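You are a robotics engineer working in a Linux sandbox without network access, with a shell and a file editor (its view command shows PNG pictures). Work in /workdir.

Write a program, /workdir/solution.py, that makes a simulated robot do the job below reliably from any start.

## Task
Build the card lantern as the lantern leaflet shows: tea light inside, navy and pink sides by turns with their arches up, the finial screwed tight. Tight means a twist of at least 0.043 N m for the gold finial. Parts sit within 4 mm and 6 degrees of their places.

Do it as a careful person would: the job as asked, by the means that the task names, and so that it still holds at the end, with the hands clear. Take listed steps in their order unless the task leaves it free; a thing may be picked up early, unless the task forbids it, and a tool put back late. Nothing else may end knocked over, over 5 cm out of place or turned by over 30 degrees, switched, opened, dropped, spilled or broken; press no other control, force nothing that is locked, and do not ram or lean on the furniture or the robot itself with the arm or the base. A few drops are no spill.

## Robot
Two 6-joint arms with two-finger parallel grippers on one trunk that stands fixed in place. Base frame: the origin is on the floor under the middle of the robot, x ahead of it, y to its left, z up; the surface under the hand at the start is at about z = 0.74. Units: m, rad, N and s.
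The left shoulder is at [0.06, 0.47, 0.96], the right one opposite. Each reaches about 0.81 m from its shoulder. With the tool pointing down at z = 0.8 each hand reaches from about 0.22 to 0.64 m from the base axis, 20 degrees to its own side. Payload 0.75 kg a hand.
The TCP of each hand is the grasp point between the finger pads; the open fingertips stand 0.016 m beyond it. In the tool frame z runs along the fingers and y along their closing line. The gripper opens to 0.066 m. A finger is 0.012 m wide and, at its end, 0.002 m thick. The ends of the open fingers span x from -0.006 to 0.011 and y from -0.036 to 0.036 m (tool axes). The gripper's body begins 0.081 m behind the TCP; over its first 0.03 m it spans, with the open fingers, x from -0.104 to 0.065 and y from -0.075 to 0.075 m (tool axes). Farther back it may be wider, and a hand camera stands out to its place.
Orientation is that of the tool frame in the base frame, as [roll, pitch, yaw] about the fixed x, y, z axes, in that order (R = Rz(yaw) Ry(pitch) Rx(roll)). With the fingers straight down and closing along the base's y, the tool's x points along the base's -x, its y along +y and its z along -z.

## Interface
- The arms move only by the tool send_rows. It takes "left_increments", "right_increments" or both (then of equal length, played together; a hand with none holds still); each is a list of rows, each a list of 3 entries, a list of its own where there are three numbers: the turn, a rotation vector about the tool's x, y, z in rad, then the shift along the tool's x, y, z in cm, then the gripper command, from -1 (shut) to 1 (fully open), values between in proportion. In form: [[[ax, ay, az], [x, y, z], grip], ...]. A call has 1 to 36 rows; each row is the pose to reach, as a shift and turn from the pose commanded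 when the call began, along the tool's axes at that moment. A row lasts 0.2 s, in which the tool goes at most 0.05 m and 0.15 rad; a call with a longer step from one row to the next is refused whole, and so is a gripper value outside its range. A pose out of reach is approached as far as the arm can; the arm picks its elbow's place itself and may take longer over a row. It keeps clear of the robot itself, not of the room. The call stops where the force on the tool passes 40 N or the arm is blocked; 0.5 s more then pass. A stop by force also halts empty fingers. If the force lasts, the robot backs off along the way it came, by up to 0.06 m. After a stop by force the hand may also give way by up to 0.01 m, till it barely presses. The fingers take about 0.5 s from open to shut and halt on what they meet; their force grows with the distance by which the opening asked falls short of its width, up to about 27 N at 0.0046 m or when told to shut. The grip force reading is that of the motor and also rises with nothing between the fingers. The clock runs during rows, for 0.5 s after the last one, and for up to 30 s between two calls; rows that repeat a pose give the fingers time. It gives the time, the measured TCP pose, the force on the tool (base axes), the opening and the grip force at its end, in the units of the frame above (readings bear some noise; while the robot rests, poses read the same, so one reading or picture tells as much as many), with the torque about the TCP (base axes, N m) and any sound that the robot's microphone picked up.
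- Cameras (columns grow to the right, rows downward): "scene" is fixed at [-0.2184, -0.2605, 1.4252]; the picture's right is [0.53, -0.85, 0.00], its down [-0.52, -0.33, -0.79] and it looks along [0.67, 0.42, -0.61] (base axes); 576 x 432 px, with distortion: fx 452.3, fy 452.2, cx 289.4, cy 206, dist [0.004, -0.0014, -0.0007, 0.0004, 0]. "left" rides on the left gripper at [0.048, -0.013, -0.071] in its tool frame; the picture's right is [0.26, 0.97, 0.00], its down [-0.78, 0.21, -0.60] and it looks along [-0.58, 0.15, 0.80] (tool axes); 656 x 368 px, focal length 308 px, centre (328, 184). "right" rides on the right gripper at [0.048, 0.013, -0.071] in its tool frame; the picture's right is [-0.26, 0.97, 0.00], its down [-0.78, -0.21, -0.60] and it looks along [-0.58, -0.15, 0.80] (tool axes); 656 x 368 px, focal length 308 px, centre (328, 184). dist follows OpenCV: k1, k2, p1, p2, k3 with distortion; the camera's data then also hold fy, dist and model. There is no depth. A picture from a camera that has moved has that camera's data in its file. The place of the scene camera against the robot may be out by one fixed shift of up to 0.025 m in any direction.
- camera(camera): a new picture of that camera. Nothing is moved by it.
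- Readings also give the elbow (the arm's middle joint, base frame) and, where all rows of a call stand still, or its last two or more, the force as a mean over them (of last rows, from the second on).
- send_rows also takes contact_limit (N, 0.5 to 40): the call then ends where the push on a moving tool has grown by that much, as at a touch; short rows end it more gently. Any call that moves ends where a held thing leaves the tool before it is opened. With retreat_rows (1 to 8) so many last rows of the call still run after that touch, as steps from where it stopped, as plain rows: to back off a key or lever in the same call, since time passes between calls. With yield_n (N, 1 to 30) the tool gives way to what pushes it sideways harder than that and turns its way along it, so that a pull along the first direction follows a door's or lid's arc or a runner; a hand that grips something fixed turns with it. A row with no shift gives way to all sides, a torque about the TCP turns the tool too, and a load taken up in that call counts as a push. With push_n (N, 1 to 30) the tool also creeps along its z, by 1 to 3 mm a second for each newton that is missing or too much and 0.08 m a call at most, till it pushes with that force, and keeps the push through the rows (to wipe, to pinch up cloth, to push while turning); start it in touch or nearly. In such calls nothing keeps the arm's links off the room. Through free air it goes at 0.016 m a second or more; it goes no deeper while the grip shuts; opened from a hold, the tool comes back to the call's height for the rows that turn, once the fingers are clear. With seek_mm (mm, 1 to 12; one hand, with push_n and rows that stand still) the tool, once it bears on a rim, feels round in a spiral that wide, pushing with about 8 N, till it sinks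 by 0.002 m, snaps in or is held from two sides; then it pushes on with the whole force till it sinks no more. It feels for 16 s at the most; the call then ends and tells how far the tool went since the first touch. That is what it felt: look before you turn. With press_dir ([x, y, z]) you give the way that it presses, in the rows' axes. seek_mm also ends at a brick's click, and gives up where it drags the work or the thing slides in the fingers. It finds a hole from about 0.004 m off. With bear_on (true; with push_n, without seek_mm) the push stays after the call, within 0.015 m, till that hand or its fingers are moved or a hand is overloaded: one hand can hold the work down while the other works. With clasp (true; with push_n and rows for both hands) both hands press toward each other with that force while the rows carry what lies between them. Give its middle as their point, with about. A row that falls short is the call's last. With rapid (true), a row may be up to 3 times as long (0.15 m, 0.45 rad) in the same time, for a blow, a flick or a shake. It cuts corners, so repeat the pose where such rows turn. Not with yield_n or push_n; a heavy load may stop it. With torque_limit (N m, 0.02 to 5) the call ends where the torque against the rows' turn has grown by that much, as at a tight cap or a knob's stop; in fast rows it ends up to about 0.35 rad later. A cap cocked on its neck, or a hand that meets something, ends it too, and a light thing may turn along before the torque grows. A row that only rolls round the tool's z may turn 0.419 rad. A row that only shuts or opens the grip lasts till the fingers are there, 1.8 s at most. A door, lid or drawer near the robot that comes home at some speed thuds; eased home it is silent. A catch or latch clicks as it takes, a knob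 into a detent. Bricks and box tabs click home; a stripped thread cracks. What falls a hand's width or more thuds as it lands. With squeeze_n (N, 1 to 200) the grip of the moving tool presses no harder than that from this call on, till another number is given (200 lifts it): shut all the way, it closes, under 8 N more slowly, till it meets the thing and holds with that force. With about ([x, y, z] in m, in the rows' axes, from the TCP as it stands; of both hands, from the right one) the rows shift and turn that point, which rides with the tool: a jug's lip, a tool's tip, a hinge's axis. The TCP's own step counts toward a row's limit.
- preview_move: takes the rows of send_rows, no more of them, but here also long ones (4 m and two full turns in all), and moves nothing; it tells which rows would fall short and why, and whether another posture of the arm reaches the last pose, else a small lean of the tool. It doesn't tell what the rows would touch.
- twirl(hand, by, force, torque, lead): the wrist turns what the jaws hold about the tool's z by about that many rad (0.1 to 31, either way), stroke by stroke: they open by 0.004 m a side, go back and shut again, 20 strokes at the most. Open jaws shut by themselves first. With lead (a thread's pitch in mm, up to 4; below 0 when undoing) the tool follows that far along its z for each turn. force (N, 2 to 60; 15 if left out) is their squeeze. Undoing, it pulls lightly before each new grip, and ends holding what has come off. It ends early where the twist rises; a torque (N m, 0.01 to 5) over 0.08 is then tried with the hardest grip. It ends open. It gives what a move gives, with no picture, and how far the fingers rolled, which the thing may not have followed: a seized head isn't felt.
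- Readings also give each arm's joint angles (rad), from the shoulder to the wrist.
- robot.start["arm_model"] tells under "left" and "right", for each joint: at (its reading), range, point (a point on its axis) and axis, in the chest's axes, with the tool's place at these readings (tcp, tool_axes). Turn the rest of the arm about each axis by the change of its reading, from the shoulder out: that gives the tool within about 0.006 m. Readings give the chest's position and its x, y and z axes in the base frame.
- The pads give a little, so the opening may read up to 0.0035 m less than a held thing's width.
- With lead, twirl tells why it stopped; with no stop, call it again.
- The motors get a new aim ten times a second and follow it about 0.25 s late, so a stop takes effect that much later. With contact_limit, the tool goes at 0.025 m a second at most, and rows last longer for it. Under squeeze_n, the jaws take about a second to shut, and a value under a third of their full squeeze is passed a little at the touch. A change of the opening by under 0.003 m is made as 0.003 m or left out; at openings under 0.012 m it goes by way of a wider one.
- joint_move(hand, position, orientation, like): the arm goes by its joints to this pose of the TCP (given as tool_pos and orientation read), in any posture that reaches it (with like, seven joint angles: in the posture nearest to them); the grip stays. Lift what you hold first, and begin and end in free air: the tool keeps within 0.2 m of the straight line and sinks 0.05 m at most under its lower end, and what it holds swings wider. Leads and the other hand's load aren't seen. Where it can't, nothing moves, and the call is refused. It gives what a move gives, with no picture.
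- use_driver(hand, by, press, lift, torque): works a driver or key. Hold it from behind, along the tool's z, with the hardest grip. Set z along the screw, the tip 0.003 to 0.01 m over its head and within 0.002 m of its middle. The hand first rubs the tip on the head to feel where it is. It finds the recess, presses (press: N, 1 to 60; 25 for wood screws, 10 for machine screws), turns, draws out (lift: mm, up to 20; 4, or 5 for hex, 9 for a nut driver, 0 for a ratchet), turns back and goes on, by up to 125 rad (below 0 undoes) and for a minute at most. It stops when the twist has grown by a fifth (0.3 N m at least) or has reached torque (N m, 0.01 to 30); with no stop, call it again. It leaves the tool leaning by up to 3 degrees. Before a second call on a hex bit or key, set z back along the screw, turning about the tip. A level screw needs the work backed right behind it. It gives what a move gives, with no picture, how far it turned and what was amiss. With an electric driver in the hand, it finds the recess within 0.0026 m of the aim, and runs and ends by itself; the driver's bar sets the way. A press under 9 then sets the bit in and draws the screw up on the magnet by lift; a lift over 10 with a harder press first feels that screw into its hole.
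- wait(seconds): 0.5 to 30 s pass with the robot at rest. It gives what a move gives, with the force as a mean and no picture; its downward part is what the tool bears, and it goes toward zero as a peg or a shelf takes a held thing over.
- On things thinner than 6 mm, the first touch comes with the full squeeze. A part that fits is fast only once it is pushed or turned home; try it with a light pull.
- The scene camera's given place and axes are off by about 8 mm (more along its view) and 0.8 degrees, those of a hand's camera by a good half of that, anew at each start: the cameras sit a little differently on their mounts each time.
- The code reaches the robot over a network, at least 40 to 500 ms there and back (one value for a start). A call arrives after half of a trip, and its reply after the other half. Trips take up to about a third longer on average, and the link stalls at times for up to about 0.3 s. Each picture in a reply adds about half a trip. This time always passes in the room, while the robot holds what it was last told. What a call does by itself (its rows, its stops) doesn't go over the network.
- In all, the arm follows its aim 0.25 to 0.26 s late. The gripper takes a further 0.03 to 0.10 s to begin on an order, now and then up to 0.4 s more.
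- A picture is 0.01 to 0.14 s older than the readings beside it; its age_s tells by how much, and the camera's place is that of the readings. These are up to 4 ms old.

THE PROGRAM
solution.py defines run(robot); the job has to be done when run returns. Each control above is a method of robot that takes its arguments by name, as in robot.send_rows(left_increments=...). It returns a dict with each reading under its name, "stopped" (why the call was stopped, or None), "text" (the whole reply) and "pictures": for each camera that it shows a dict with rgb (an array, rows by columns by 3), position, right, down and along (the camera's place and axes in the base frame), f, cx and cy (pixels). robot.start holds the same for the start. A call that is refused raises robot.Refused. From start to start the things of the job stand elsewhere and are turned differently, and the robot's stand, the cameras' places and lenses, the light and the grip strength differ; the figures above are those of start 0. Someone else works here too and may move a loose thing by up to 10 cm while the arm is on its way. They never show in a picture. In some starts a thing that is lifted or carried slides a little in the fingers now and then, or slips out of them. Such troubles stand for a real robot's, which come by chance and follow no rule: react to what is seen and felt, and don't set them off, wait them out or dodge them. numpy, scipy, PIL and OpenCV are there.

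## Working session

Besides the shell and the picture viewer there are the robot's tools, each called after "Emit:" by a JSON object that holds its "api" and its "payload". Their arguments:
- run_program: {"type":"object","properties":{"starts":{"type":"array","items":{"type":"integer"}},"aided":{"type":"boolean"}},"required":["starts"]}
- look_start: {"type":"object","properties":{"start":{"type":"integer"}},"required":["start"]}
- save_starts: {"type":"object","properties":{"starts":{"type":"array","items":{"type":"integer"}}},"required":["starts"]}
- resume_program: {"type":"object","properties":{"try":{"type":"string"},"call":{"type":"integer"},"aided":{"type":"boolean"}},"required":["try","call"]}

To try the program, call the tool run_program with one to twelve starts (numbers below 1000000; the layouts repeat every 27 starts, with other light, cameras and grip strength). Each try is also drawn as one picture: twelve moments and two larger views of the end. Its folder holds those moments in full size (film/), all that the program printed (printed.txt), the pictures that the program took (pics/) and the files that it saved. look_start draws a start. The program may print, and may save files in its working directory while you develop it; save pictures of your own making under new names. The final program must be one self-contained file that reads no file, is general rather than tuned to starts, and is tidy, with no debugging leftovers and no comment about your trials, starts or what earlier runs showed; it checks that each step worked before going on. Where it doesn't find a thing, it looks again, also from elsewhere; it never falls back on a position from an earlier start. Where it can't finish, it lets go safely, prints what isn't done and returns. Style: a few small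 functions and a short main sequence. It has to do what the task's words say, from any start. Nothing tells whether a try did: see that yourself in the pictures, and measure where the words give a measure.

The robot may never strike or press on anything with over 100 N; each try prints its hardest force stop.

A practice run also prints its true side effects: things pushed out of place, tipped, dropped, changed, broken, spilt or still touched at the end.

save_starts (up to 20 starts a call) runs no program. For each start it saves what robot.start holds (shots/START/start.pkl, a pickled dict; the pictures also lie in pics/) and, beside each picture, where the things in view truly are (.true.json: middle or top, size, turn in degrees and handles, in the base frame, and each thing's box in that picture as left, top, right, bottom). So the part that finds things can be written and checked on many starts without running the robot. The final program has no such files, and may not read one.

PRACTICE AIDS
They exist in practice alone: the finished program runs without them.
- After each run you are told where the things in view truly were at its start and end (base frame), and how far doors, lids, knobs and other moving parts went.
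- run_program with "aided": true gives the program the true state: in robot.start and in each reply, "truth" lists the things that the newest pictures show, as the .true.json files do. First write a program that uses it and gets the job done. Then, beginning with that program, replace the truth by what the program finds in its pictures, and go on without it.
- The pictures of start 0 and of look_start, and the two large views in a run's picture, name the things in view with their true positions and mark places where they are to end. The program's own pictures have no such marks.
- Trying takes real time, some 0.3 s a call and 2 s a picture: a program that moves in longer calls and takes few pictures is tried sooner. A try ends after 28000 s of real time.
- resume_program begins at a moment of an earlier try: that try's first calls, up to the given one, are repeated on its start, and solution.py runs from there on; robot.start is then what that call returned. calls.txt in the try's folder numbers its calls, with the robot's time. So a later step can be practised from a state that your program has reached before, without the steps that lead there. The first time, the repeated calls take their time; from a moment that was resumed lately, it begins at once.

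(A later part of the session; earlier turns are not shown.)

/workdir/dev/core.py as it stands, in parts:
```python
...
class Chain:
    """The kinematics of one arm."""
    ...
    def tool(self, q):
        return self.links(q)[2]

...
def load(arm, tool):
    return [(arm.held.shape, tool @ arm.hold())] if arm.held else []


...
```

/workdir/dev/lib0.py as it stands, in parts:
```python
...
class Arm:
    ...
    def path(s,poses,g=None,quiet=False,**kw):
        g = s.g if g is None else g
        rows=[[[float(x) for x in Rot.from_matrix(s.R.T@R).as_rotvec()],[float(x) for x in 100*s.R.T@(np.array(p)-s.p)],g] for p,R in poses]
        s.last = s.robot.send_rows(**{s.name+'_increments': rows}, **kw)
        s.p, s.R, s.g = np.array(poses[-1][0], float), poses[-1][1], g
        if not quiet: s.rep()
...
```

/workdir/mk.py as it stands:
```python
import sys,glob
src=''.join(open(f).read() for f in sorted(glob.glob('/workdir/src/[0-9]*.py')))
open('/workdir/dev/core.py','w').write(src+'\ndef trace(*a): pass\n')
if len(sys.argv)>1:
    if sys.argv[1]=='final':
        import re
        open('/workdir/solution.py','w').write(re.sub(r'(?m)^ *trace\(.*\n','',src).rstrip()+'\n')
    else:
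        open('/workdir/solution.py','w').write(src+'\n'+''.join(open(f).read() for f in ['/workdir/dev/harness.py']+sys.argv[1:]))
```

```bash
cd /workdir; grep -E "INJECT|wag|VERIFY|Once|PLAN|reply|Error|depth" runs/050_*/printed.txt | cut -c1-200 | uniq
```

```text
[161 381s] PLAN 0.9 navy side right [-0.  2. 97.] az 88 tilt 40 -> right [-0.  2. 97.] az 30 tilt 40
[178 426s]  depth True [  1.55  24.07  90.36   1.27 -21.92  90.36] [ 4.15 -0.3   1.23 -0.39]
[180 431s]  depth True [  1.14  23.76  51.17   1.09 -22.24  51.31] [ 3.6  -0.19  1.52 -0.42]
[182 435s]  depth True [  0.96  23.25  34.34   0.54 -22.74  34.31] [ 3.05 -0.21  1.89 -0.2 ]
[182 435s] INJECT wedge -1 1
[187 446s] VERIFY navy side True [ 0.03 -0.14  9.89  0.13  0.73  1.09] [6.22 2.48 0.03][ 0.   -0.   -0.43]
[189 457s] VERIFY navy side True [-0.9  -1.59 10.93 -0.4   0.94  1.4 ] [6.2  2.46 0.03][ 0.   -0.   -0.47]
[191 462s] VERIFY navy side True [-2.06 -1.55 10.86 -0.45  1.4   0.59] [6.19 2.46 0.03][ 0.   -0.   -0.46]
[191 462s] PLAN 0.8 navy side right [ -0.   3. 101.] az 32 tilt 30 -> right [ -0.   3. 101.] az 33 tilt 30
[200 486s]  wag 10.987137095473145 [ 0.35 -2.32  4.48 -0.39 -0.26  0.09]
[204 491s] VERIFY navy side True [ 0.16  0.02 -2.65 -0.33 -0.03 -0.05] [5.93 1.66 0.03][ 0.    0.   -2.06]
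[206 500s] VERIFY navy side True [ 1.32 -0.2   0.42  0.08  1.29  0.34] [5.97 1.77 0.03][ 0.   -0.   -2.27]
[206 500s] PLAN 0.9 navy side right [-0.  2. 97.] az 88 tilt 40 -> right [-0.  2. 97.] az 90 tilt 40
[210 507s] PLAN 0.9 navy side right [-0.  2. 97.] az 86 tilt 40 -> right [-0.  2. 97.] az 90 tilt 40
[224 547s]  depth True [  0.4   23.65  89.36   0.31 -22.35  89.36] [ 2.12 -0.11  0.36  0.57]
[226 553s]  depth True [  0.62  23.39  53.61   0.82 -22.61  53.56] [ 2.12  0.1   0.24 -2.02]
[228 559s]  depth True [  2.01  25.03  33.34   2.12 -20.96  33.1 ] [ 2.31  0.89  0.14 -0.34]
[228 559s] INJECT wedge 1 -1
[233 570s] VERIFY navy side True [ 0.23  0.41  9.7  -1.09  0.47 -1.06] [4.71 0.65 0.04][ 0.    0.   -2.66]
[236 583s] VERIFY navy side True [-0.39  1.56 10.89 -1.73  0.61 -2.33] [4.77 1.02 0.04][ 0.    0.   -2.73]
[238 592s] VERIFY navy side True [-0.26  1.47 10.84 -1.83  0.29 -2.93] [4.84 1.11 0.05][ 0.    0.   -2.75]
[238 592s] PLAN 0.8 navy side left [ -0.   9. 101.] az -96 tilt 32 -> left [ -0.   9. 101.] az -93 tilt 32
[245 612s]  wag 10.79768591209438 [ 0.9  -1.01  4.92 -0.16 -0.06 -0.3 ]
[249 617s] VERIFY navy side True [ 0.03  0.06  6.58 -0.09  0.7   0.23] [4.38 1.68 0.05][ 0.    0.   -3.45]
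[251 626s] VERIFY navy side True [-0.13  0.28  0.12  0.02 -0.43  0.39] [4.71 2.21 0.06][ 0.  -0.  -3.5]
[251 626s] PLAN 4.8 navy side right [ -0. -20.  96.] az 89 tilt 50 -> left [ -0. -19.  97.] az -30 tilt 40
[279 712s]  depth True [  0.18  23.82  90.06   0.14 -22.18  89.87] [ 2.83  0.64  0.07 -0.32]
[281 718s]  depth True [ -0.52  23.85  54.09  -0.77 -22.15  53.75] [2.9  0.12 2.07 0.25]
[283 722s]  depth True [  0.26  23.03  32.18   0.18 -22.97  32.24] [2.64 0.23 2.66 0.26]
[283 722s] INJECT wedge -1 -1
[288 732s] VERIFY navy side True [-0.02  0.14 -0.02  0.05 -0.02  0.44] [4.36 2.41 0.08][ 0.01  0.   -3.36]
[288 732s] PLAN 1.7 pink side right [-0.  0. 94.] az 89 tilt 70 -> right [-0.  0. 94.] az 90 tilt 70
[303 773s]  depth True [  0.97  23.03  89.99   0.75 -22.97  90.  ] [ 2.38  0.34  3.09 -0.32]
[305 778s]  depth True [  2.72  23.19  54.01   2.22 -22.81  54.03] [2.02 1.15 2.21 0.74]
[307 782s]  depth True [  2.39  22.37  32.6    2.18 -23.63  32.71] [1.57 0.35 3.1  0.38]
[307 782s] INJECT wedge 1 1
[312 792s] VERIFY pink side True [ 0.71  1.5  16.92 -2.48  1.49  1.34] [5.01 2.69 0.08][ 0.01  0.   -3.42]
[314 797s] VERIFY pink side True [ 2.08  1.02 15.91 -1.91  1.85  1.09] [4.91 2.65 0.08][ 0.01  0.   -3.46]
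[317 812s] VERIFY pink side True [ 1.38  1.83 16.52 -2.32  2.07  0.47] [4.74 2.67 0.08][ 0.01 -0.   -3.48]
[317 812s] PLAN 4.1 pink side right [ -0.  -5. 105.] az 88 tilt 58 -> right [ -0.  -5. 105.] az 92 tilt 58
[324 840s]  wag 16.371215335046372 [-0.85 -0.71  9.77 -0.1  -0.   -0.05]
[328 845s] VERIFY pink side False [0. 0. 0. 0. 0. 0.] [4.88 2.28 0.08][ 0.01 -0.   -3.57]
[330 849s] VERIFY pink side True [-0.22  0.19  0.16  0.21  0.48  0.19] [4.98 3.03 0.07][ 0.01 -0.   -3.67]
[330 849s] PLAN 1.1 pink side right [-0.  1. 96.] az 88 tilt 50 -> right [-0.  1. 96.] az 30 tilt 50
[347 893s]  depth True [ -0.66  21.5   88.64  -0.31 -24.5   88.9 ] [ 0.76 -0.65  3.13 -0.66]
[349 899s]  depth True [ -0.34  21.73  51.47  -0.5  -24.27  51.5 ] [ 1.16 -0.19  2.81 -0.37]
[351 905s]  depth True [ -0.51  21.81  30.84  -0.39 -24.18  31.03] [ 1.28 -0.3   2.69 -0.19]
[351 905s] INJECT wedge -1 1
[356 915s] VERIFY pink side True [-0.12 -0.97 14.79  0.4  -1.64  1.28] [4.45 2.07 0.08][ 0.01 -0.   -3.52]
[358 921s] VERIFY pink side True [-0.5  -1.39 14.94  0.16 -1.32  1.96] [4.45 2.3  0.08][ 0.01 -0.   -3.66]
[361 931s] VERIFY pink side True [-0.43 -1.26 14.77  0.75 -1.54  1.75] [4.35 2.88 0.08][ 0.01 -0.   -3.68]
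[361 931s] PLAN 1.2 pink side left [ -0.   3. 101.] az 25 tilt 31 -> left [ -0.   3. 101.] az 29 tilt 31
[371 969s]  wag 14.817776510220028 [ 0.23  0.83  8.71 -0.06 -0.01 -0.42]
[375 974s] VERIFY pink side True [ 0.15 -0.    0.2   0.06  0.72 -0.33] [4.88 2.9  0.08][ 0.   -0.   -4.77]
[375 974s] PLAN 4.5 pink side right [ -0. -20.  96.] az 88 tilt 50 -> left [ -0. -19.  97.] az -30 tilt 40
[405 1068s]  depth True [ -0.46  24.38  91.41  -0.02 -21.62  91.5 ] [ 2.88 -0.11  1.35 -0.01]
[407 1073s]  depth True [  0.3   22.89  50.02   0.4  -23.1   50.53] [ 2.32 -0.06  2.63  0.05]
[409 1077s]  depth True [  1.17  22.57  30.9    1.01 -23.43  31.15] [1.98 0.31 2.35 0.22]
[409 1077s] INJECT wedge 1 -1
[414 1088s] VERIFY pink side True [ 0.22  0.14 15.84 -0.14  1.18  0.56] [4.61 3.11 0.08][ 0.    0.   -5.12]
[416 1093s] VERIFY pink side True [-0.64  1.36 14.69  1.91  0.4  -2.61] [4.57 2.96 0.08][ 0.    0.   -4.84]
[418 1098s] VERIFY pink side True [-0.5   1.52 14.73  2.14  0.1  -2.29] [4.56 2.97 0.08][ 0.    0.   -4.82]
[418 1098s] PLAN 0.8 pink side left [ -0.   3. 101.] az -38 tilt 32 -> left [ -0.   3. 101.] az -32 tilt 32
[424 1116s]  wag 14.588070454744525 [-0.42 -0.07  8.71  0.02  0.01  0.12]
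[428 1121s] VERIFY pink side True [ 0.06  0.01 -1.08 -0.03  0.91 -0.18] [4.79 3.49 0.08][ 0.    0.   -5.32]
```

Emit:
{"api": "resume_program", "payload": {"try": "045_start210", "call": 160}}

```text
start 210: the program ran to its end; ended at 998 s after 265 calls; force stops 0; side effects: none; picture: runs/051_start210/film.png
truly, at the start (base frame, m): grooved post middle [0.518, 0.271, 0.81], turned -60.0 degrees; grooved post middle [0.518, 0.323, 0.81], turned -60.0 degrees; grooved post middle [0.518, 0.375, 0.81], turned -60.0 degrees; grooved post middle [0.576, 0.271, 0.81], turned -60.0 degrees; grooved post middle [0.576, 0.323, 0.81], turned -60.0 degrees; grooved post middle [0.576, 0.375, 0.81], turned -60.0 degrees; navy star side middle [0.514, -0.02, 0.8], turned -90.0 degrees; pink flower side middle [0.514, -0.096, 0.8], turned -90.0 degrees; navy star side middle [0.514, -0.172, 0.8], turned -90.0 degrees; pink flower side middle [0.58, -0.02, 0.8], turned -90.0 degrees; navy star side middle [0.58, -0.096, 0.8], turned -90.0 degrees; pink flower side middle [0.58, -0.172, 0.8], turned -90.0 degrees; battery tea light middle [0.399, 0.152, 0.768], turned -94.0 degrees; crown ring middle [0.385, 0.315, 0.762], turned -90.0 degrees; lantern roof middle [0.318, -0.136, 0.78], turned 104.0 degrees; gold finial middle [0.397, 0.056, 0.761], turned 157.0 degrees
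truly, at the end (base frame, m): grooved post middle [0.546, 0.087, 0.814], turned -150.0 degrees; grooved post middle [0.5, 0.061, 0.814], turned -90.0 degrees; grooved post middle [0.544, 0.139, 0.814], turned -90.0 degrees; grooved post middle [0.5, 0.164, 0.814], turned -150.0 degrees; grooved post middle [0.455, 0.139, 0.814], turned -90.0 degrees; grooved post middle [0.453, 0.086, 0.814], turned -29.0 degrees; navy star side middle [0.455, 0.112, 0.818], turned -91.0 degrees; pink flower side middle [0.545, 0.112, 0.818], turned -89.0 degrees; navy star side middle [0.523, 0.073, 0.818], turned -149.0 degrees; pink flower side middle [0.477, 0.073, 0.818], turned -29.0 degrees; navy star side middle [0.522, 0.15, 0.818], turned -30.0 degrees; pink flower side middle [0.477, 0.151, 0.818], turned -150.0 degrees; crown ring middle [0.385, 0.315, 0.762], turned -90.0 degrees; lantern roof middle [0.317, -0.136, 0.78], turned 104.0 degrees; gold finial middle [0.396, 0.056, 0.761], turned 157.0 degrees; lantern project board middle [0.456, 0.11, 0.754], turned -90.0 degrees
                                                                                                                                                                                                                                                                                                                                                                                                                                                                                                                                                                                                                                                                                                                                                                                                                                                                                                                                                                                                                                                                                                                                                                                                                                                                                                                                                        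                                                                                                                                                                                                                                                                                                                                                                                                                                                                                                                                                                                                                                                                                                                                                                                                                                                                                                                                                                                                                                                                                                                                                                                                                            
[425 997s] END
```

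Emit:
{"api": "resume_program", "payload": {"try": "045_start207", "call": 168}}

```text
start 207: the program ran to its end; ended at 1078 s after 233 calls; force stops 0; side effects: none; picture: runs/052_start207/film.png
truly, at the start (base frame, m): grooved post middle [0.518, 0.171, 0.81], turned -60.0 degrees; grooved post middle [0.518, 0.223, 0.81], turned -60.0 degrees; grooved post middle [0.518, 0.275, 0.81], turned -60.0 degrees; grooved post middle [0.576, 0.171, 0.81], turned -60.0 degrees; grooved post middle [0.576, 0.223, 0.81], turned -60.0 degrees; grooved post middle [0.576, 0.275, 0.81], turned -60.0 degrees; navy star side middle [0.514, -0.12, 0.8], turned -90.0 degrees; pink flower side middle [0.514, -0.196, 0.8], turned -90.0 degrees; navy star side middle [0.514, -0.272, 0.8], turned -90.0 degrees; pink flower side middle [0.58, -0.12, 0.8], turned -90.0 degrees; navy star side middle [0.58, -0.196, 0.8], turned -90.0 degrees; pink flower side middle [0.58, -0.272, 0.8], turned -90.0 degrees; battery tea light middle [0.375, 0.03, 0.768], turned 154.0 degrees; crown ring middle [0.385, 0.215, 0.762], turned -90.0 degrees; lantern roof middle [0.319, -0.223, 0.78], turned 113.0 degrees; gold finial middle [0.391, -0.067, 0.761], turned -72.0 degrees
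truly, at the end (base frame, m): grooved post middle [0.55, -0.01, 0.814], turned -152.0 degrees; grooved post middle [0.551, 0.043, 0.814], turned -93.0 degrees; grooved post middle [0.503, -0.033, 0.814], turned -93.0 degrees; grooved post middle [0.509, 0.07, 0.814], turned -153.0 degrees; grooved post middle [0.462, 0.047, 0.814], turned -93.0 degrees; grooved post middle [0.458, -0.006, 0.814], turned -33.0 degrees; navy star side middle [0.46, 0.02, 0.818], turned -93.0 degrees; pink flower side middle [0.485, 0.057, 0.818], turned -153.0 degrees; navy star side middle [0.526, -0.022, 0.818], turned -152.0 degrees; pink flower side middle [0.481, -0.021, 0.818], turned -33.0 degrees; navy star side middle [0.53, 0.055, 0.818], turned -33.0 degrees; pink flower side middle [0.55, 0.015, 0.818], turned -92.0 degrees; battery tea light middle [0.506, 0.017, 0.781], turned 177.0 degrees; crown ring middle [0.385, 0.215, 0.762], turned -90.0 degrees; lantern roof middle [0.319, -0.223, 0.78], turned 113.0 degrees; gold finial middle [0.391, -0.067, 0.761], turned -72.0 degrees
                                                                                                                                                                                                                                                                                                                                                                                                                                                                                                                                                                                                                                                                                                                                                                                                                                                                                                                                                                                                                                                                                                                                                                                                                                                                                                                                                       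                                                                                                                                                                                                                                                                                                                                                                                                                                                                                                                                                                                                                                                                                                                                                                                                                                                                                                                                                                                                                                                                                                                                                                                                                            
[401 1077s] END
```

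```bash
cd /workdir; for r in 051 052; do echo == $r; grep -E "INJECT|wag|Once|reply|Error|sticks" runs/${r}_*/printed.txt | cut -c1-160 | uniq; done; grep -hE "lifted" runs/05[012]_*/printed.txt | cut -c1-80
```

```text
== 051
[183 387s] INJECT wedge -1 1
[207 448s] INJECT wedge 1 -1
[245 532s] INJECT wedge -1 -1
[262 584s]  wag 12.325313147550446 [-1.21 -3.31  2.42 -0.5   0.17 -0.05]
[301 676s] INJECT wedge 1 1
[329 751s] INJECT wedge -1 1
[351 810s]  wag 15.24391493023154 [-1.2   1.09  9.65  0.2   0.36  0.02]
Once more, since the pink side sticks.
[402 936s] INJECT wedge 1 -1
[418 981s]  wag 18.832943545216835 [-0.57 -0.7  12.39 -0.21  0.12  0.13]
== 052
[191 482s] INJECT wedge -1 1
[218 551s] INJECT wedge 1 -1
[255 647s] INJECT wedge -1 -1
[271 699s]  wag 8.728765375518947 [-0.24 -0.82  2.01 -0.3   0.17 -0.23]
[298 773s] INJECT wedge 1 1
[319 836s]  wag 15.078044998633004 [-0.27  1.15  9.18  0.03  0.02  0.03]
[345 918s] INJECT wedge -1 1
[378 1020s] INJECT wedge 1 -1
[397 1071s]  wag 15.385152331307495 [ 0.44 -0.14 10.12 -0.23 -0.04 -0.08]
[169 398s] lifted [ 0.43  0.68 21.08]
[216 518s] lifted [ 1.09  1.57 21.86]
[259 650s] lifted [-0.32  0.34 19.55]
[294 749s] lifted [-0.27  0.46 21.46]
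[339 865s] lifted [-0.79  0.44 18.63]
[382 992s] lifted [ 0.27  0.67 20.86]
[170 352s] lifted [ 0.56 -0.24 19.92]
[194 412s] lifted [-0.77  1.48 20.84]
[221 472s] lifted [-0.52 -1.54 16.76]
[275 615s] lifted [-0.24  0.86 19.6 ]
[316 711s] lifted [ 1.05  0.31 20.12]
[367 845s] lifted [-2.34 -1.17  0.7 ]
[379 859s] lifted [-1.67  0.17 17.76]
[178 440s] lifted [ 1.24  1.44 20.66]
[205 512s] lifted [-0.43  1.18 19.44]
[228 576s] lifted [ 0.49  1.18 21.6 ]
[286 738s] lifted [ 0.84  2.15 21.35]
[332 875s] lifted [-0.    1.27 21.43]
[356 948s] lifted [-0.79  3.73 21.07]
```

```bash
cd /workdir; sed -n '/\[35[5-9] /,/\[380 /p' runs/051_*/printed.txt | cut -c1-170; ls runs/051_start210 | grep -E "v03(6|7)" ; cat dev/jp.py; cat runs/051_start210/calls.txt | sed -n 355,385p | cut -c1-200
```

```text
[355 814s]   fit l board 0.95 m0 [ 0.17 -0.04 -0.04][-0.   -0.   -0.03]
[355 814s]   fit l plinth 0.72 m1 [-0.69  0.18  0.19][-0.01  0.01 -0.34]
[355 814s]   fit l plinth 0.76 m0 [-0.69  0.18  0.2 ][-0.01  0.   -0.35]
[355 814s]   fit l pink side 0.72 m2 [0.25 0.04 7.9 ][-0.1   0.43  0.69]
[355 814s]   fit l post 0.76 m1 [0.04 0.02 0.06][-0.07  0.    0.99]
[355 814s]   fit l post 0.83 m1 [ 0.03 -0.09  0.23][-0.15 -0.09  0.33]
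[355 814s] VERIFY pink side True [ 0.2   0.05  7.77 -0.13  0.44  0.65] [-0.92  1.82  0.09][ 0.   -0.01  0.3 ]
[355 814s] station left [-0.8   0.34  2.32 -0.54 -0.44  0.35] 0.8449865659501626
[358 827s]   fit l board 0.92 m0 [0.18 0.28 0.18][ 0.02 -0.03  0.05]
[358 827s]   fit l plinth 0.95 m1 [ 0.4   0.02 -0.08][-0.03 -0.01 -0.  ]
[358 827s]   fit l pink side 0.73 m4 [-0.12 -0.21 -7.75][-0.19 -0.18 -0.7 ]
[358 827s]   fit l post 0.83 m2 [ 0.01  0.13 -0.1 ][ 0.  -0.1 -0.2]
[358 827s]   fit l post 0.93 m1 [-0.1   0.08 -0.02][ 0.08  0.07 -0.01]
[358 827s] VERIFY pink side True [-0.08 -0.24  0.06 -0.3   0.26 -0.02] [-0.91  1.71  0.08][-0.   -0.01  0.28]
[358 827s] CHECKPOINT pink side wall 766 cpu 66 {'send_rows': 419, 'camera': 26}
[358 827s] PLAN 5.5 pink side right [ -0. -20.  96.] az 89 tilt 50 -> left [ -0. -19.  97.] az -30 tilt 40
[360 835s]   fit r board 0.91 m1 [-0.91 -0.21 -0.13][-0.01  0.05  0.11]
[360 835s]   fit r plinth 0.84 m4 [0.52 0.04 0.26][-0.01  0.14 -0.  ]
[360 835s]   fit r pink side 0.67 m2 [ 0.08  0.01 -0.05][ 0.01 -1.72 -0.57]
[366 843s] grab pink side 0.6
[367 845s] lifted [-2.34 -1.17  0.7 ]
Once more, since the pink side sticks.
[370 849s] PLAN 4.9 pink side right [ -0. -20.  96.] az 87 tilt 50 -> left [ -0. -19.  97.] az -30 tilt 40
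[372 850s]   fit r board 0.83 m0 [ 0.06 -0.06 -0.2 ][-0.02 -0.02 -0.01]
[372 850s]   fit r plinth 0.84 m4 [-0.42 -0.32 -0.14][ 0.03 -0.08 -0.12]
[372 850s]   fit r pink side 0.74 m0 [0.39 0.07 0.15][ 0.23 -0.09 -0.09]
[378 857s] grab pink side 0.6
[379 859s] lifted [-1.67  0.17 17.76]
[381 868s] station left [-1.29  0.    1.89  0.55  0.86 -1.02] 1.9385118161455779
[383 880s]   fit l board 0.96 m1 [-0.29 -0.85 -0.48][-0.04  0.08 -0.11]
[383 880s]   fit l plinth 0.91 m2 [-0.62 -0.08  0.17][ 0.03 -0.01 -0.11]
[383 880s]   fit l pink side 0.84 m2 [-0.43  1.72 -0.76][-0.16  0.08 -0.28]
[387 894s] grab pink side 0.6
[389 898s] CHECKPOINT held wall 831 cpu 76 {'send_rows': 473, 'camera': 28}
[391 909s] station right [ 0.66  0.63  1.06  0.55  1.1  -1.09] 1.7081670404776503
[394 917s]   fit r board 0.89 m1 [0.6  0.23 0.22][ 0.05 -0.06 -0.07]
[394 917s]   fit r plinth 0.79 m1 [-0.03 -0.62 -0.04][0.01 0.02 0.03]
[394 917s]   fit r pink side 0.92 m0 [-0.13 -0.32 -0.33][-0.02 -0.02  0.2 ]
[394 917s]   fit r post 0.83 m0 [ 0.05 -0.09  0.13][ 0.01 -0.21 -0.22]
[394 917s]   fit r post 0.82 m1 [ 0.   -0.15  0.02][ 0.06  0.06 -0.51]
[395 919s]  door [-0.62 -0.05  0.6   0.02  0.37  0.09]
[396 922s]  door [ 1.44 -1.03  0.18  0.15 -0.06 -0.44]
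[398 928s]   fit r board 0.81 m1 [-0.19  0.07 -0.01][0.01 0.01 0.05]
[398 928s]   fit r plinth 0.73 m1 [-0.54  0.11  0.07][ 0.01  0.03 -0.11]
[398 928s]   fit r plinth 0.74 m0 [-0.57  0.09  0.08][ 0.01  0.03 -0.12]
[398 928s]   fit r pink side 0.80 m1 [ 0.02 -0.4   0.02][-0.14 -0.15  0.37]
[398 928s]   fit r post 0.80 m0 [-0.02 -0.11  0.04][-0.27 -0.3  -0.48]
[398 928s]   fit r post 0.84 m1 [-0.01 -0.18 -0.03][ 0.15 -0.05 -0.36]
[398 928s]  depth True [ -1.91  22.86  87.89  -1.17 -23.13  88.15] [ 2.29 -0.69  3.01 -0.12]
[400 932s]   fit r board 0.79 m0 [-0.04  0.09  0.01][ 0.01 -0.01  0.01]
[400 932s]   fit r plinth 0.72 m0 [0.   0.09 0.04][0.   0.01 0.04]
[400 932s]   fit r plinth 0.72 m0 [0.   0.09 0.04][0.   0.01 0.05]
[400 932s]   fit r pink side 0.81 m3 [-0.19 -0.17 -0.48][-0.21  0.2   0.24]
[400 932s]   fit r post 0.84 m1 [-0.04 -0.14  0.03][-0.45  0.19 -0.9 ]
[400 932s]   fit r post 0.86 m1 [-0.03 -0.14 -0.04][ 0.16 -0.18 -0.07]
[400 932s]  depth True [ -0.84  23.45  52.12  -0.54 -22.55  52.11] [ 2.47 -0.07  2.4   0.05]
[402 936s]   fit r board 0.81 m2 [0.13 0.15 0.03][ 0.02  0.   -0.05]
[402 936s]   fit r plinth 0.79 m0 [0.21 0.12 0.02][-0.    0.    0.24]
[402 936s]   fit r pink side 0.78 m6 [-0.73 -0.15 -0.34][-0.29  0.5  -0.  ]
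[402 936s]   fit r post 0.84 m2 [-0.04 -0.21  0.05][-0.66  0.21 -1.22]
[402 936s]   fit r post 0.86 m0 [-0.   -0.09 -0.02][ 0.19  0.05 -0.07]
[402 936s]  depth True [ -1.17  23.1   31.5   -0.91 -22.9   31.71] [ 2.15 -0.1   2.57 -0.14]
[402 936s] INJECT wedge 1 -1
[407 945s]   fit r board 0.88 m0 [-0.04  0.05 -0.  ][ 0. -0. -0.]
[407 945s]   fit r plinth 0.81 m2 [ 0.22 -0.67  0.04][-0.    0.    0.11]
[407 945s]   fit r pink side 0.71 m24 [-0.24  1.78 19.96][-1.71  1.25 -2.02]
[407 945s]   fit r post 0.84 m3 [-0.04 -0.15  0.06][-2.18  1.71 -0.36]
[407 945s]   fit r post 0.81 m1 [ 0.01 -0.05  0.01][-1.28  0.37  0.7 ]
[407 945s] VERIFY pink side True [-0.44  1.51 19.59 -1.7   1.13 -1.89] [-0.6   1.12  0.09][-0.   -0.    0.34]
[407 945s] station right [ 0.56  1.07  0.79  0.94  1.22 -1.68] 0.6567712270452556
[409 950s]   fit r board 0.86 m1 [-0.53  0.13  0.03][0.02 0.01 0.06]
[409 950s]   fit r plinth 0.81 m1 [-0.15 -0.19 -0.01][0.05 0.01 0.1 ]
[409 950s]   fit r pink side 0.75 m4 [-0.97  0.59 -0.85][ 0.89  0.05 -1.36]
[409 950s]   fit r post 0.78 m4 [ 0.23 -0.09  0.15][ 0.03  0.03 -0.18]
[409 950s]   fit r post 0.68 m1 [ 0.11 -0.08 -0.05][-0.04  0.01 -0.  ]
[409 950s] VERIFY pink side True [-1.51  2.04 18.73 -0.87  1.16 -3.32] [-0.59  0.98  0.09][-0.   -0.    0.43]
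[409 950s] station right [ 0.64  0.79  1.35  1.14  0.75 -1.73] 0.6707214774473913
[411 956s]   fit r board 0.76 m0 [-0.11 -0.03 -0.15][-0.01  0.02  0.  ]
[411 956s]   fit r plinth 0.89 m2 [-0.47  0.41 -0.24][0.02 0.01 0.13]
[411 956s]   fit r pink side 0.80 m0 [0.4  0.15 0.22][ 0.09 -0.43  0.15]
[411 956s]   fit r post 0.79 m1 [ 0.12 -0.06  0.09][-0.04  0.03  0.14]
[411 956s]   fit r post 0.88 m0 [ 0.01 -0.04 -0.01][-0.01  0.01 -0.01]
[411 956s] VERIFY pink side True [-1.17  2.12 18.88 -0.78  0.74 -3.19] [-0.61  1.01  0.09][-0.   -0.    0.46]
[411 956s] PLAN 0.5 pink side left [ -0.  -1. 102.] az -28 tilt 9 -> left [ -0.  -1. 102.] az -29 tilt 9
[415 969s]   fit l board 0.98 m1 [0.54 0.29 0.31][ 0.06 -0.06 -0.05]
[415 969s]   fit l plinth 0.78 m1 [ 0.06  0.28 -0.21][ 0.01 -0.02  0.04]
[415 969s]   fit l pink side 0.64 m3 [ 0.07  0.16 -0.2 ][0.02 0.35 0.33]
[417 973s] grab pink side 0.6
[418 981s]  wag 18.832943545216835 [-0.57 -0.7  12.39 -0.21  0.12  0.13]
[422 986s]   fit l board 0.96 m1 [-0.21 -0.39 -0.26][-0.06  0.04  0.  ]
[422 986s]   fit l plinth 0.83 m1 [-1.17  0.27  0.01][0.01 0.01 0.03]
[422 986s]   fit l pink side 0.74 m1 [0.13 0.02 6.45][-0.04  0.02  0.25]
[422 986s]   fit l post 0.81 m1 [-0.08  0.05 -0.02][-0.02 -0.21 -0.65]
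[422 986s]   fit l post 0.83 m1 [0.06 0.02 0.12][0.07 0.16 0.74]
[422 986s] VERIFY pink side True [ 0.12  0.02  6.41 -0.04  0.04  0.25] [-1.68  1.86  0.09][-0.   -0.    0.53]
[422 986s] station left [-1.18  0.76  1.46  1.07  1.01 -1.96] 0.7838883537476634
[425 997s]   fit l board 0.93 m0 [ 0.   -0.07 -0.03][ 0.03 -0.03  0.  ]
[425 997s]   fit l plinth 0.90 m1 [ 0.05  0.42 -0.05][-0.   -0.01 -0.05]
[425 997s]   fit l pink side 0.77 m4 [-0.75 -0.66 -6.63][ 0.12  0.03 -0.18]
[425 997s]   fit l post 0.72 m2 [-0.07 -0.02 -0.04][-0.08  0.13 -0.15]
[425 997s]   fit l post 0.87 m2 [ 0.11  0.02 -0.04][-0.02  0.01 -0.12]
[425 997s] VERIFY pink side True [-0.58 -0.67 -0.13  0.09  0.06  0.08] [-1.81  1.93  0.09][-0.   -0.    0.47]
[425 997s] CHECKPOINT pink side wall 945 cpu 91 {'send_rows': 565, 'camera': 35}
                                                                                                                                                                          
[425 997s] END
v0360.jpg
v0360.pkl
v0372.jpg
v0372.pkl
import sys,cv2,glob,numpy as np
run=sorted(glob.glob('/workdir/runs/%s*'%sys.argv[1]))[0]; sc=float(sys.argv[2]); cols=int(sys.argv[3]); ims=[]
for a in sys.argv[4:]:
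    v=[int(x) for x in a.split(',')]; im=cv2.imread(run+'/v%04d.jpg'%v[0])
    if len(v)>1: im=im[v[2]:v[2]+v[4],v[1]:v[1]+v[3]]
    im=cv2.resize(im,None,fx=sc,fy=sc,interpolation=cv2.INTER_AREA if sc<1 else cv2.INTER_CUBIC); cv2.putText(im,str(v[0]),(5,20),0,.6,(0,255,255),2); ims.append(im)
h,w=max(i.shape[0] for i in ims),max(i.shape[1] for i in ims)
ims=[np.pad(i,((0,h-i.shape[0]),(0,w-i.shape[1]),(0,0))) for i in ims]
while len(ims)%cols: ims.append(np.zeros_like(ims[0]))
cv2.imwrite('/workdir/dev/a.png',np.vstack([np.hstack(ims[i:i+cols]) for i in range(0,len(ims),cols)]))
355 814.4 s camera
356 825.4 s send_rows
357 826.8 s send_rows
358 826.9 s camera
359 834.8 s send_rows
360 834.9 s camera
361 837.6 s send_rows
362 838.6 s send_rows
363 839.5 s send_rows
364 840.3 s send_rows
365 841.2 s send_rows
366 842.6 s send_rows
367 844.7 s send_rows
368 845.5 s send_rows
369 846.7 s send_rows
370 849.1 s send_rows
371 850.0 s send_rows
372 850.1 s camera
373 852.7 s send_rows
374 853.5 s send_rows
375 854.3 s send_rows
376 855.1 s send_rows
377 855.9 s send_rows
378 857.1 s send_rows
379 859.1 s send_rows
380 860.1 s send_rows
381 868.0 s send_rows
382 880.4 s send_rows
383 880.5 s camera
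384 882.3 s send_rows
385 889.9 s send_rows
```

```bash
cd /workdir; cat > /tmp/x.py <<'E'
import pickle,sys,numpy as np
sys.path.insert(0,'dev')
np.set_printoptions(precision=2,suppress=True,linewidth=170)
from core import *
L=pickle.load(open('runs/051_start210/log.pkl','rb'))
for e in L:
    if 359<=e['call']<=380:
        ch=Chain(e['shoulder']); T=ch.tool(e['q'])
        want=ch.tool(e['path'][0][-1])[:3,3] if e['path'] else None
        print(e['call'],e['side'],e['names'][:4],'at',T[:3,3],'want',want,'cmd',e['command'][:3,3],'F',e['force'],'%.1f'%e['opening'], e['q'])
E
python /tmp/x.py; python dev/jp.py 051 0.6 2 360 372
```

```text
359 right ['take', 'send', 'drive', 'travel'] at [579.7 -71.9 876.2] want [579.77 -72.05 875.67] cmd [ 327.62 -329.8  1056.44] F [-14.1, -6.9, 2.7] 13.5 [ 0.44  0.96  0.88  0.94  1.04 -1.55]
361 right ['take', 'send', 'drive', 'go'] at [576.2 -39.9 850.4] want [577.59 -41.38 849.67] cmd [585.02 -71.17 888.37] F [-15.9, -8.0, 2.1] 13.5 [ 0.5   1.05  0.81  0.94  0.97 -1.53]
362 right ['take', 'send', 'drive', 'go'] at [578.  -39.4 850.1] want [577.58 -41.37 849.67] cmd [580.37 -37.3  862.03] F [-10.7, -4.8, 2.7] 13.5 [ 0.49  1.05  0.79  0.94  0.98 -1.53]
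363 right ['take', 'send', 'drive', 'go'] at [577.6 -40.3 847.9] want [577.58 -41.37 849.67] cmd [581.28 -38.26 861.56] F [17.1, 9.3, -5.6] 13.5 [ 0.49  1.05  0.8   0.93  0.97 -1.53]
364 right ['take', 'send', 'drive', 'go'] at [576.2 -41.8 850.2] want [577.58 -41.37 849.67] cmd [582.21 -38.9  879.48] F [18.6, 10.7, -5.2] 13.5 [ 0.49  1.04  0.82  0.93  0.97 -1.53]
365 right ['take', 'send', 'drive', 'go'] at [576.7 -40.7 851.4] want [577.57 -41.37 849.68] cmd [581.17 -39.64 880.48] F [-8.2, -4.9, 3.0] 13.5 [ 0.49  1.04  0.81  0.93  0.97 -1.53]
366 right ['take', 'send', 'fingers', 'grab'] at [576.8 -40.8 851.1] want None cmd [580.08 -39.99 862.04] F [-11.8, -6.7, 2.2] 0.6 [ 0.49  1.04  0.81  0.94  0.97 -1.54]
367 right ['take', 'send', 'drive', 'go'] at [574.4 -41.9 851.8] want [576.63 -40.79 871.13] cmd [580.08 -39.99 862.04] F [26.7, 16.9, -15.7] 0.9 [ 0.49  1.04  0.8   0.92  0.99 -1.53]
368 right ['take', 'send', 'drive', 'go'] at [577.3 -42.1 852.7] want [576.8 -40.8 851.1] cmd [581.41 -39.46 903.07] F [1.8, 0.3, 3.2] 0.6 [ 0.49  1.04  0.82  0.94  0.97 -1.55]
369 right ['take', 'send', 'fingers', 'back_off'] at [576.8 -42.1 849.4] want None cmd [580.62 -40.23 860.94] F [-12.5, -6.2, 3.3] 13.5 [ 0.49  1.04  0.82  0.94  0.97 -1.55]
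370 right ['take', 'send', 'drive', 'go'] at [576.1 -72.4 875.9] want [575.1  -72.85 874.94] cmd [580.62 -40.23 860.94] F [17.0, 9.2, -5.9] 13.5 [ 0.45  0.92  0.96  0.96  0.98 -1.6 ]
371 right ['take', 'send', 'drive', 'travel'] at [575.5 -72.4 875.7] want [575.85 -72.03 875.33] cmd [579.7  -72.26 904.21] F [-12.8, -6.0, 2.3] 13.5 [ 0.45  0.92  0.96  0.96  0.98 -1.6 ]
373 right ['take', 'send', 'drive', 'go'] at [578.3 -43.2 849.5] want [577.03 -42.26 849.49] cmd [579.39 -71.65 886.2 ] F [-15.1, -8.8, 2.5] 13.5 [ 0.49  1.04  0.82  0.94  0.97 -1.54]
374 right ['take', 'send', 'drive', 'go'] at [578.  -41.  849.7] want [577.07 -42.22 849.54] cmd [581.5  -39.51 860.93] F [20.4, 9.7, -6.1] 13.5 [ 0.49  1.04  0.83  0.95  0.95 -1.55]
375 right ['take', 'send', 'drive', 'go'] at [575.7 -41.5 850.3] want [577.08 -42.22 849.54] cmd [581.76 -37.58 880.69] F [19.3, 9.7, -6.3] 13.5 [ 0.49  1.03  0.84  0.95  0.95 -1.55]
376 right ['take', 'send', 'drive', 'go'] at [574.1 -42.4 849.3] want [577.08 -42.22 849.55] cmd [578.54 -38.59 879.94] F [-14.9, -7.6, 2.4] 13.5 [ 0.49  1.03  0.84  0.94  0.96 -1.55]
377 right ['take', 'send', 'drive', 'go'] at [577.8 -41.2 850.1] want [577.08 -42.21 849.55] cmd [577.47 -40.12 860.  ] F [-14.5, -7.4, 3.0] 13.5 [ 0.49  1.04  0.82  0.94  0.96 -1.54]
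378 right ['take', 'send', 'fingers', 'grab'] at [578.3 -40.7 850.1] want None cmd [582.09 -39.69 860.88] F [-0.8, -0.6, 2.1] 0.6 [ 0.49  1.04  0.82  0.94  0.95 -1.54]
379 right ['take', 'send', 'drive', 'go'] at [576.5 -40.5 867.9] want [578.13 -40.69 870.13] cmd [582.09 -39.69 860.88] F [8.4, 4.8, -5.0] 0.6 [ 0.5   1.01  0.82  0.92  0.97 -1.51]
380 right ['take', 'send', 'drive', 'go'] at [575.8 -41.  871.6] want [578.1  -40.67 875.15] cmd [581.34 -38.72 900.92] F [2.6, 1.9, -5.9] 0.6 [ 0.5   1.    0.82  0.91  0.98 -1.5 ]
```

View /workdir/dev/a.png

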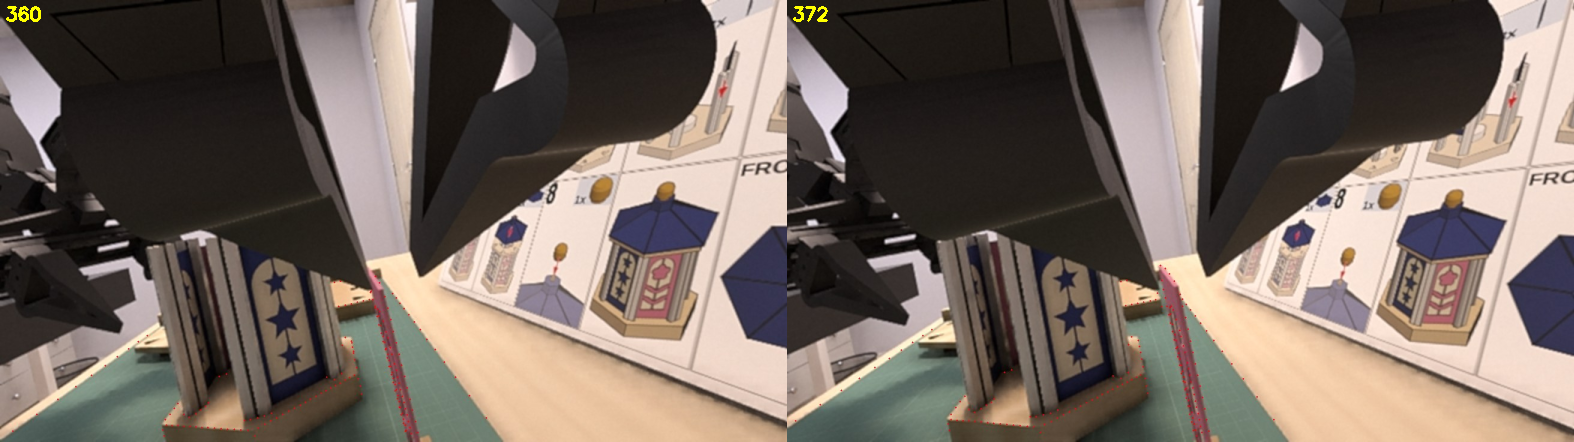

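```bash
cd /workdir; cp -r src dev/src_052; python mk.py final; grep -n "trace\|fmt(" solution.py; awk 'length>120' solution.py; python -m pyflakes solution.py 2>&1 | head; wc solution.py; grep -n "#" solution.py; cat dev/drops.py
```

```text
python3.13: No module named pyflakes
 1745 10244 78468 solution.py
23:# ---------------------------------------------------------------- geometry
188:# ------------------------------------------------- the kit and the robot's body
343:# ------------------------------------------------------------------ estimation
707:# ------------------------------------------------------------------------ arms
859:# -------------------------------------------------------------------- planning
1003:# -------------------------------------------------------------------- handling
1277:# ------------------------------------------------------------------- the steps
1629:# --------------------------------------------------------------------- the job
DROPS = {18: ['tea light'], 20: ['post', 'finial'], 21: ['post']}
_take_up = take_up
def take_up(arm, thing, G, way):
    if not hasattr(DEV, 'drops'):
        here = np.array(arm.robot.start['right_tool_pos'] + arm.robot.start['left_tool_pos'])
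        def same(s):
            d = pickle.load(open('/workdir/shots/%d/start.pkl' % s, 'rb'))
            return np.abs(np.array(d['right_tool_pos'] + d['left_tool_pos']) - here).max() < 1e-4
        DEV.s, DEV.drops = next(((s, list(v)) for s, v in DROPS.items() if same(s)), (0, [])); P('DROPS', DEV.drops)
    w = arm.world
    if thing.name == 'finial' and 'finial' in DEV.drops:
        DEV.drops.remove('finial'); P('INJECT high grip')
        _take_up(arm, thing, shift(z=6) @ G, way); thing.rest = thing.rest @ shift(z=6); return
    _take_up(arm, thing, G, way)
    if thing.name in DEV.drops and (DEV.s != 20 or w.done == 3):
        DEV.drops.remove(thing.name); P('INJECT', thing.name)
        if DEV.s == 21: arm.fingers(way.width + 8); arm.fingers(0)
        else: w.plinth.rest = shift(*{18: (-50, 60), 20: (10, 45)}[DEV.s]) @ w.plinth.rest @ rz(8 * DEG)
```

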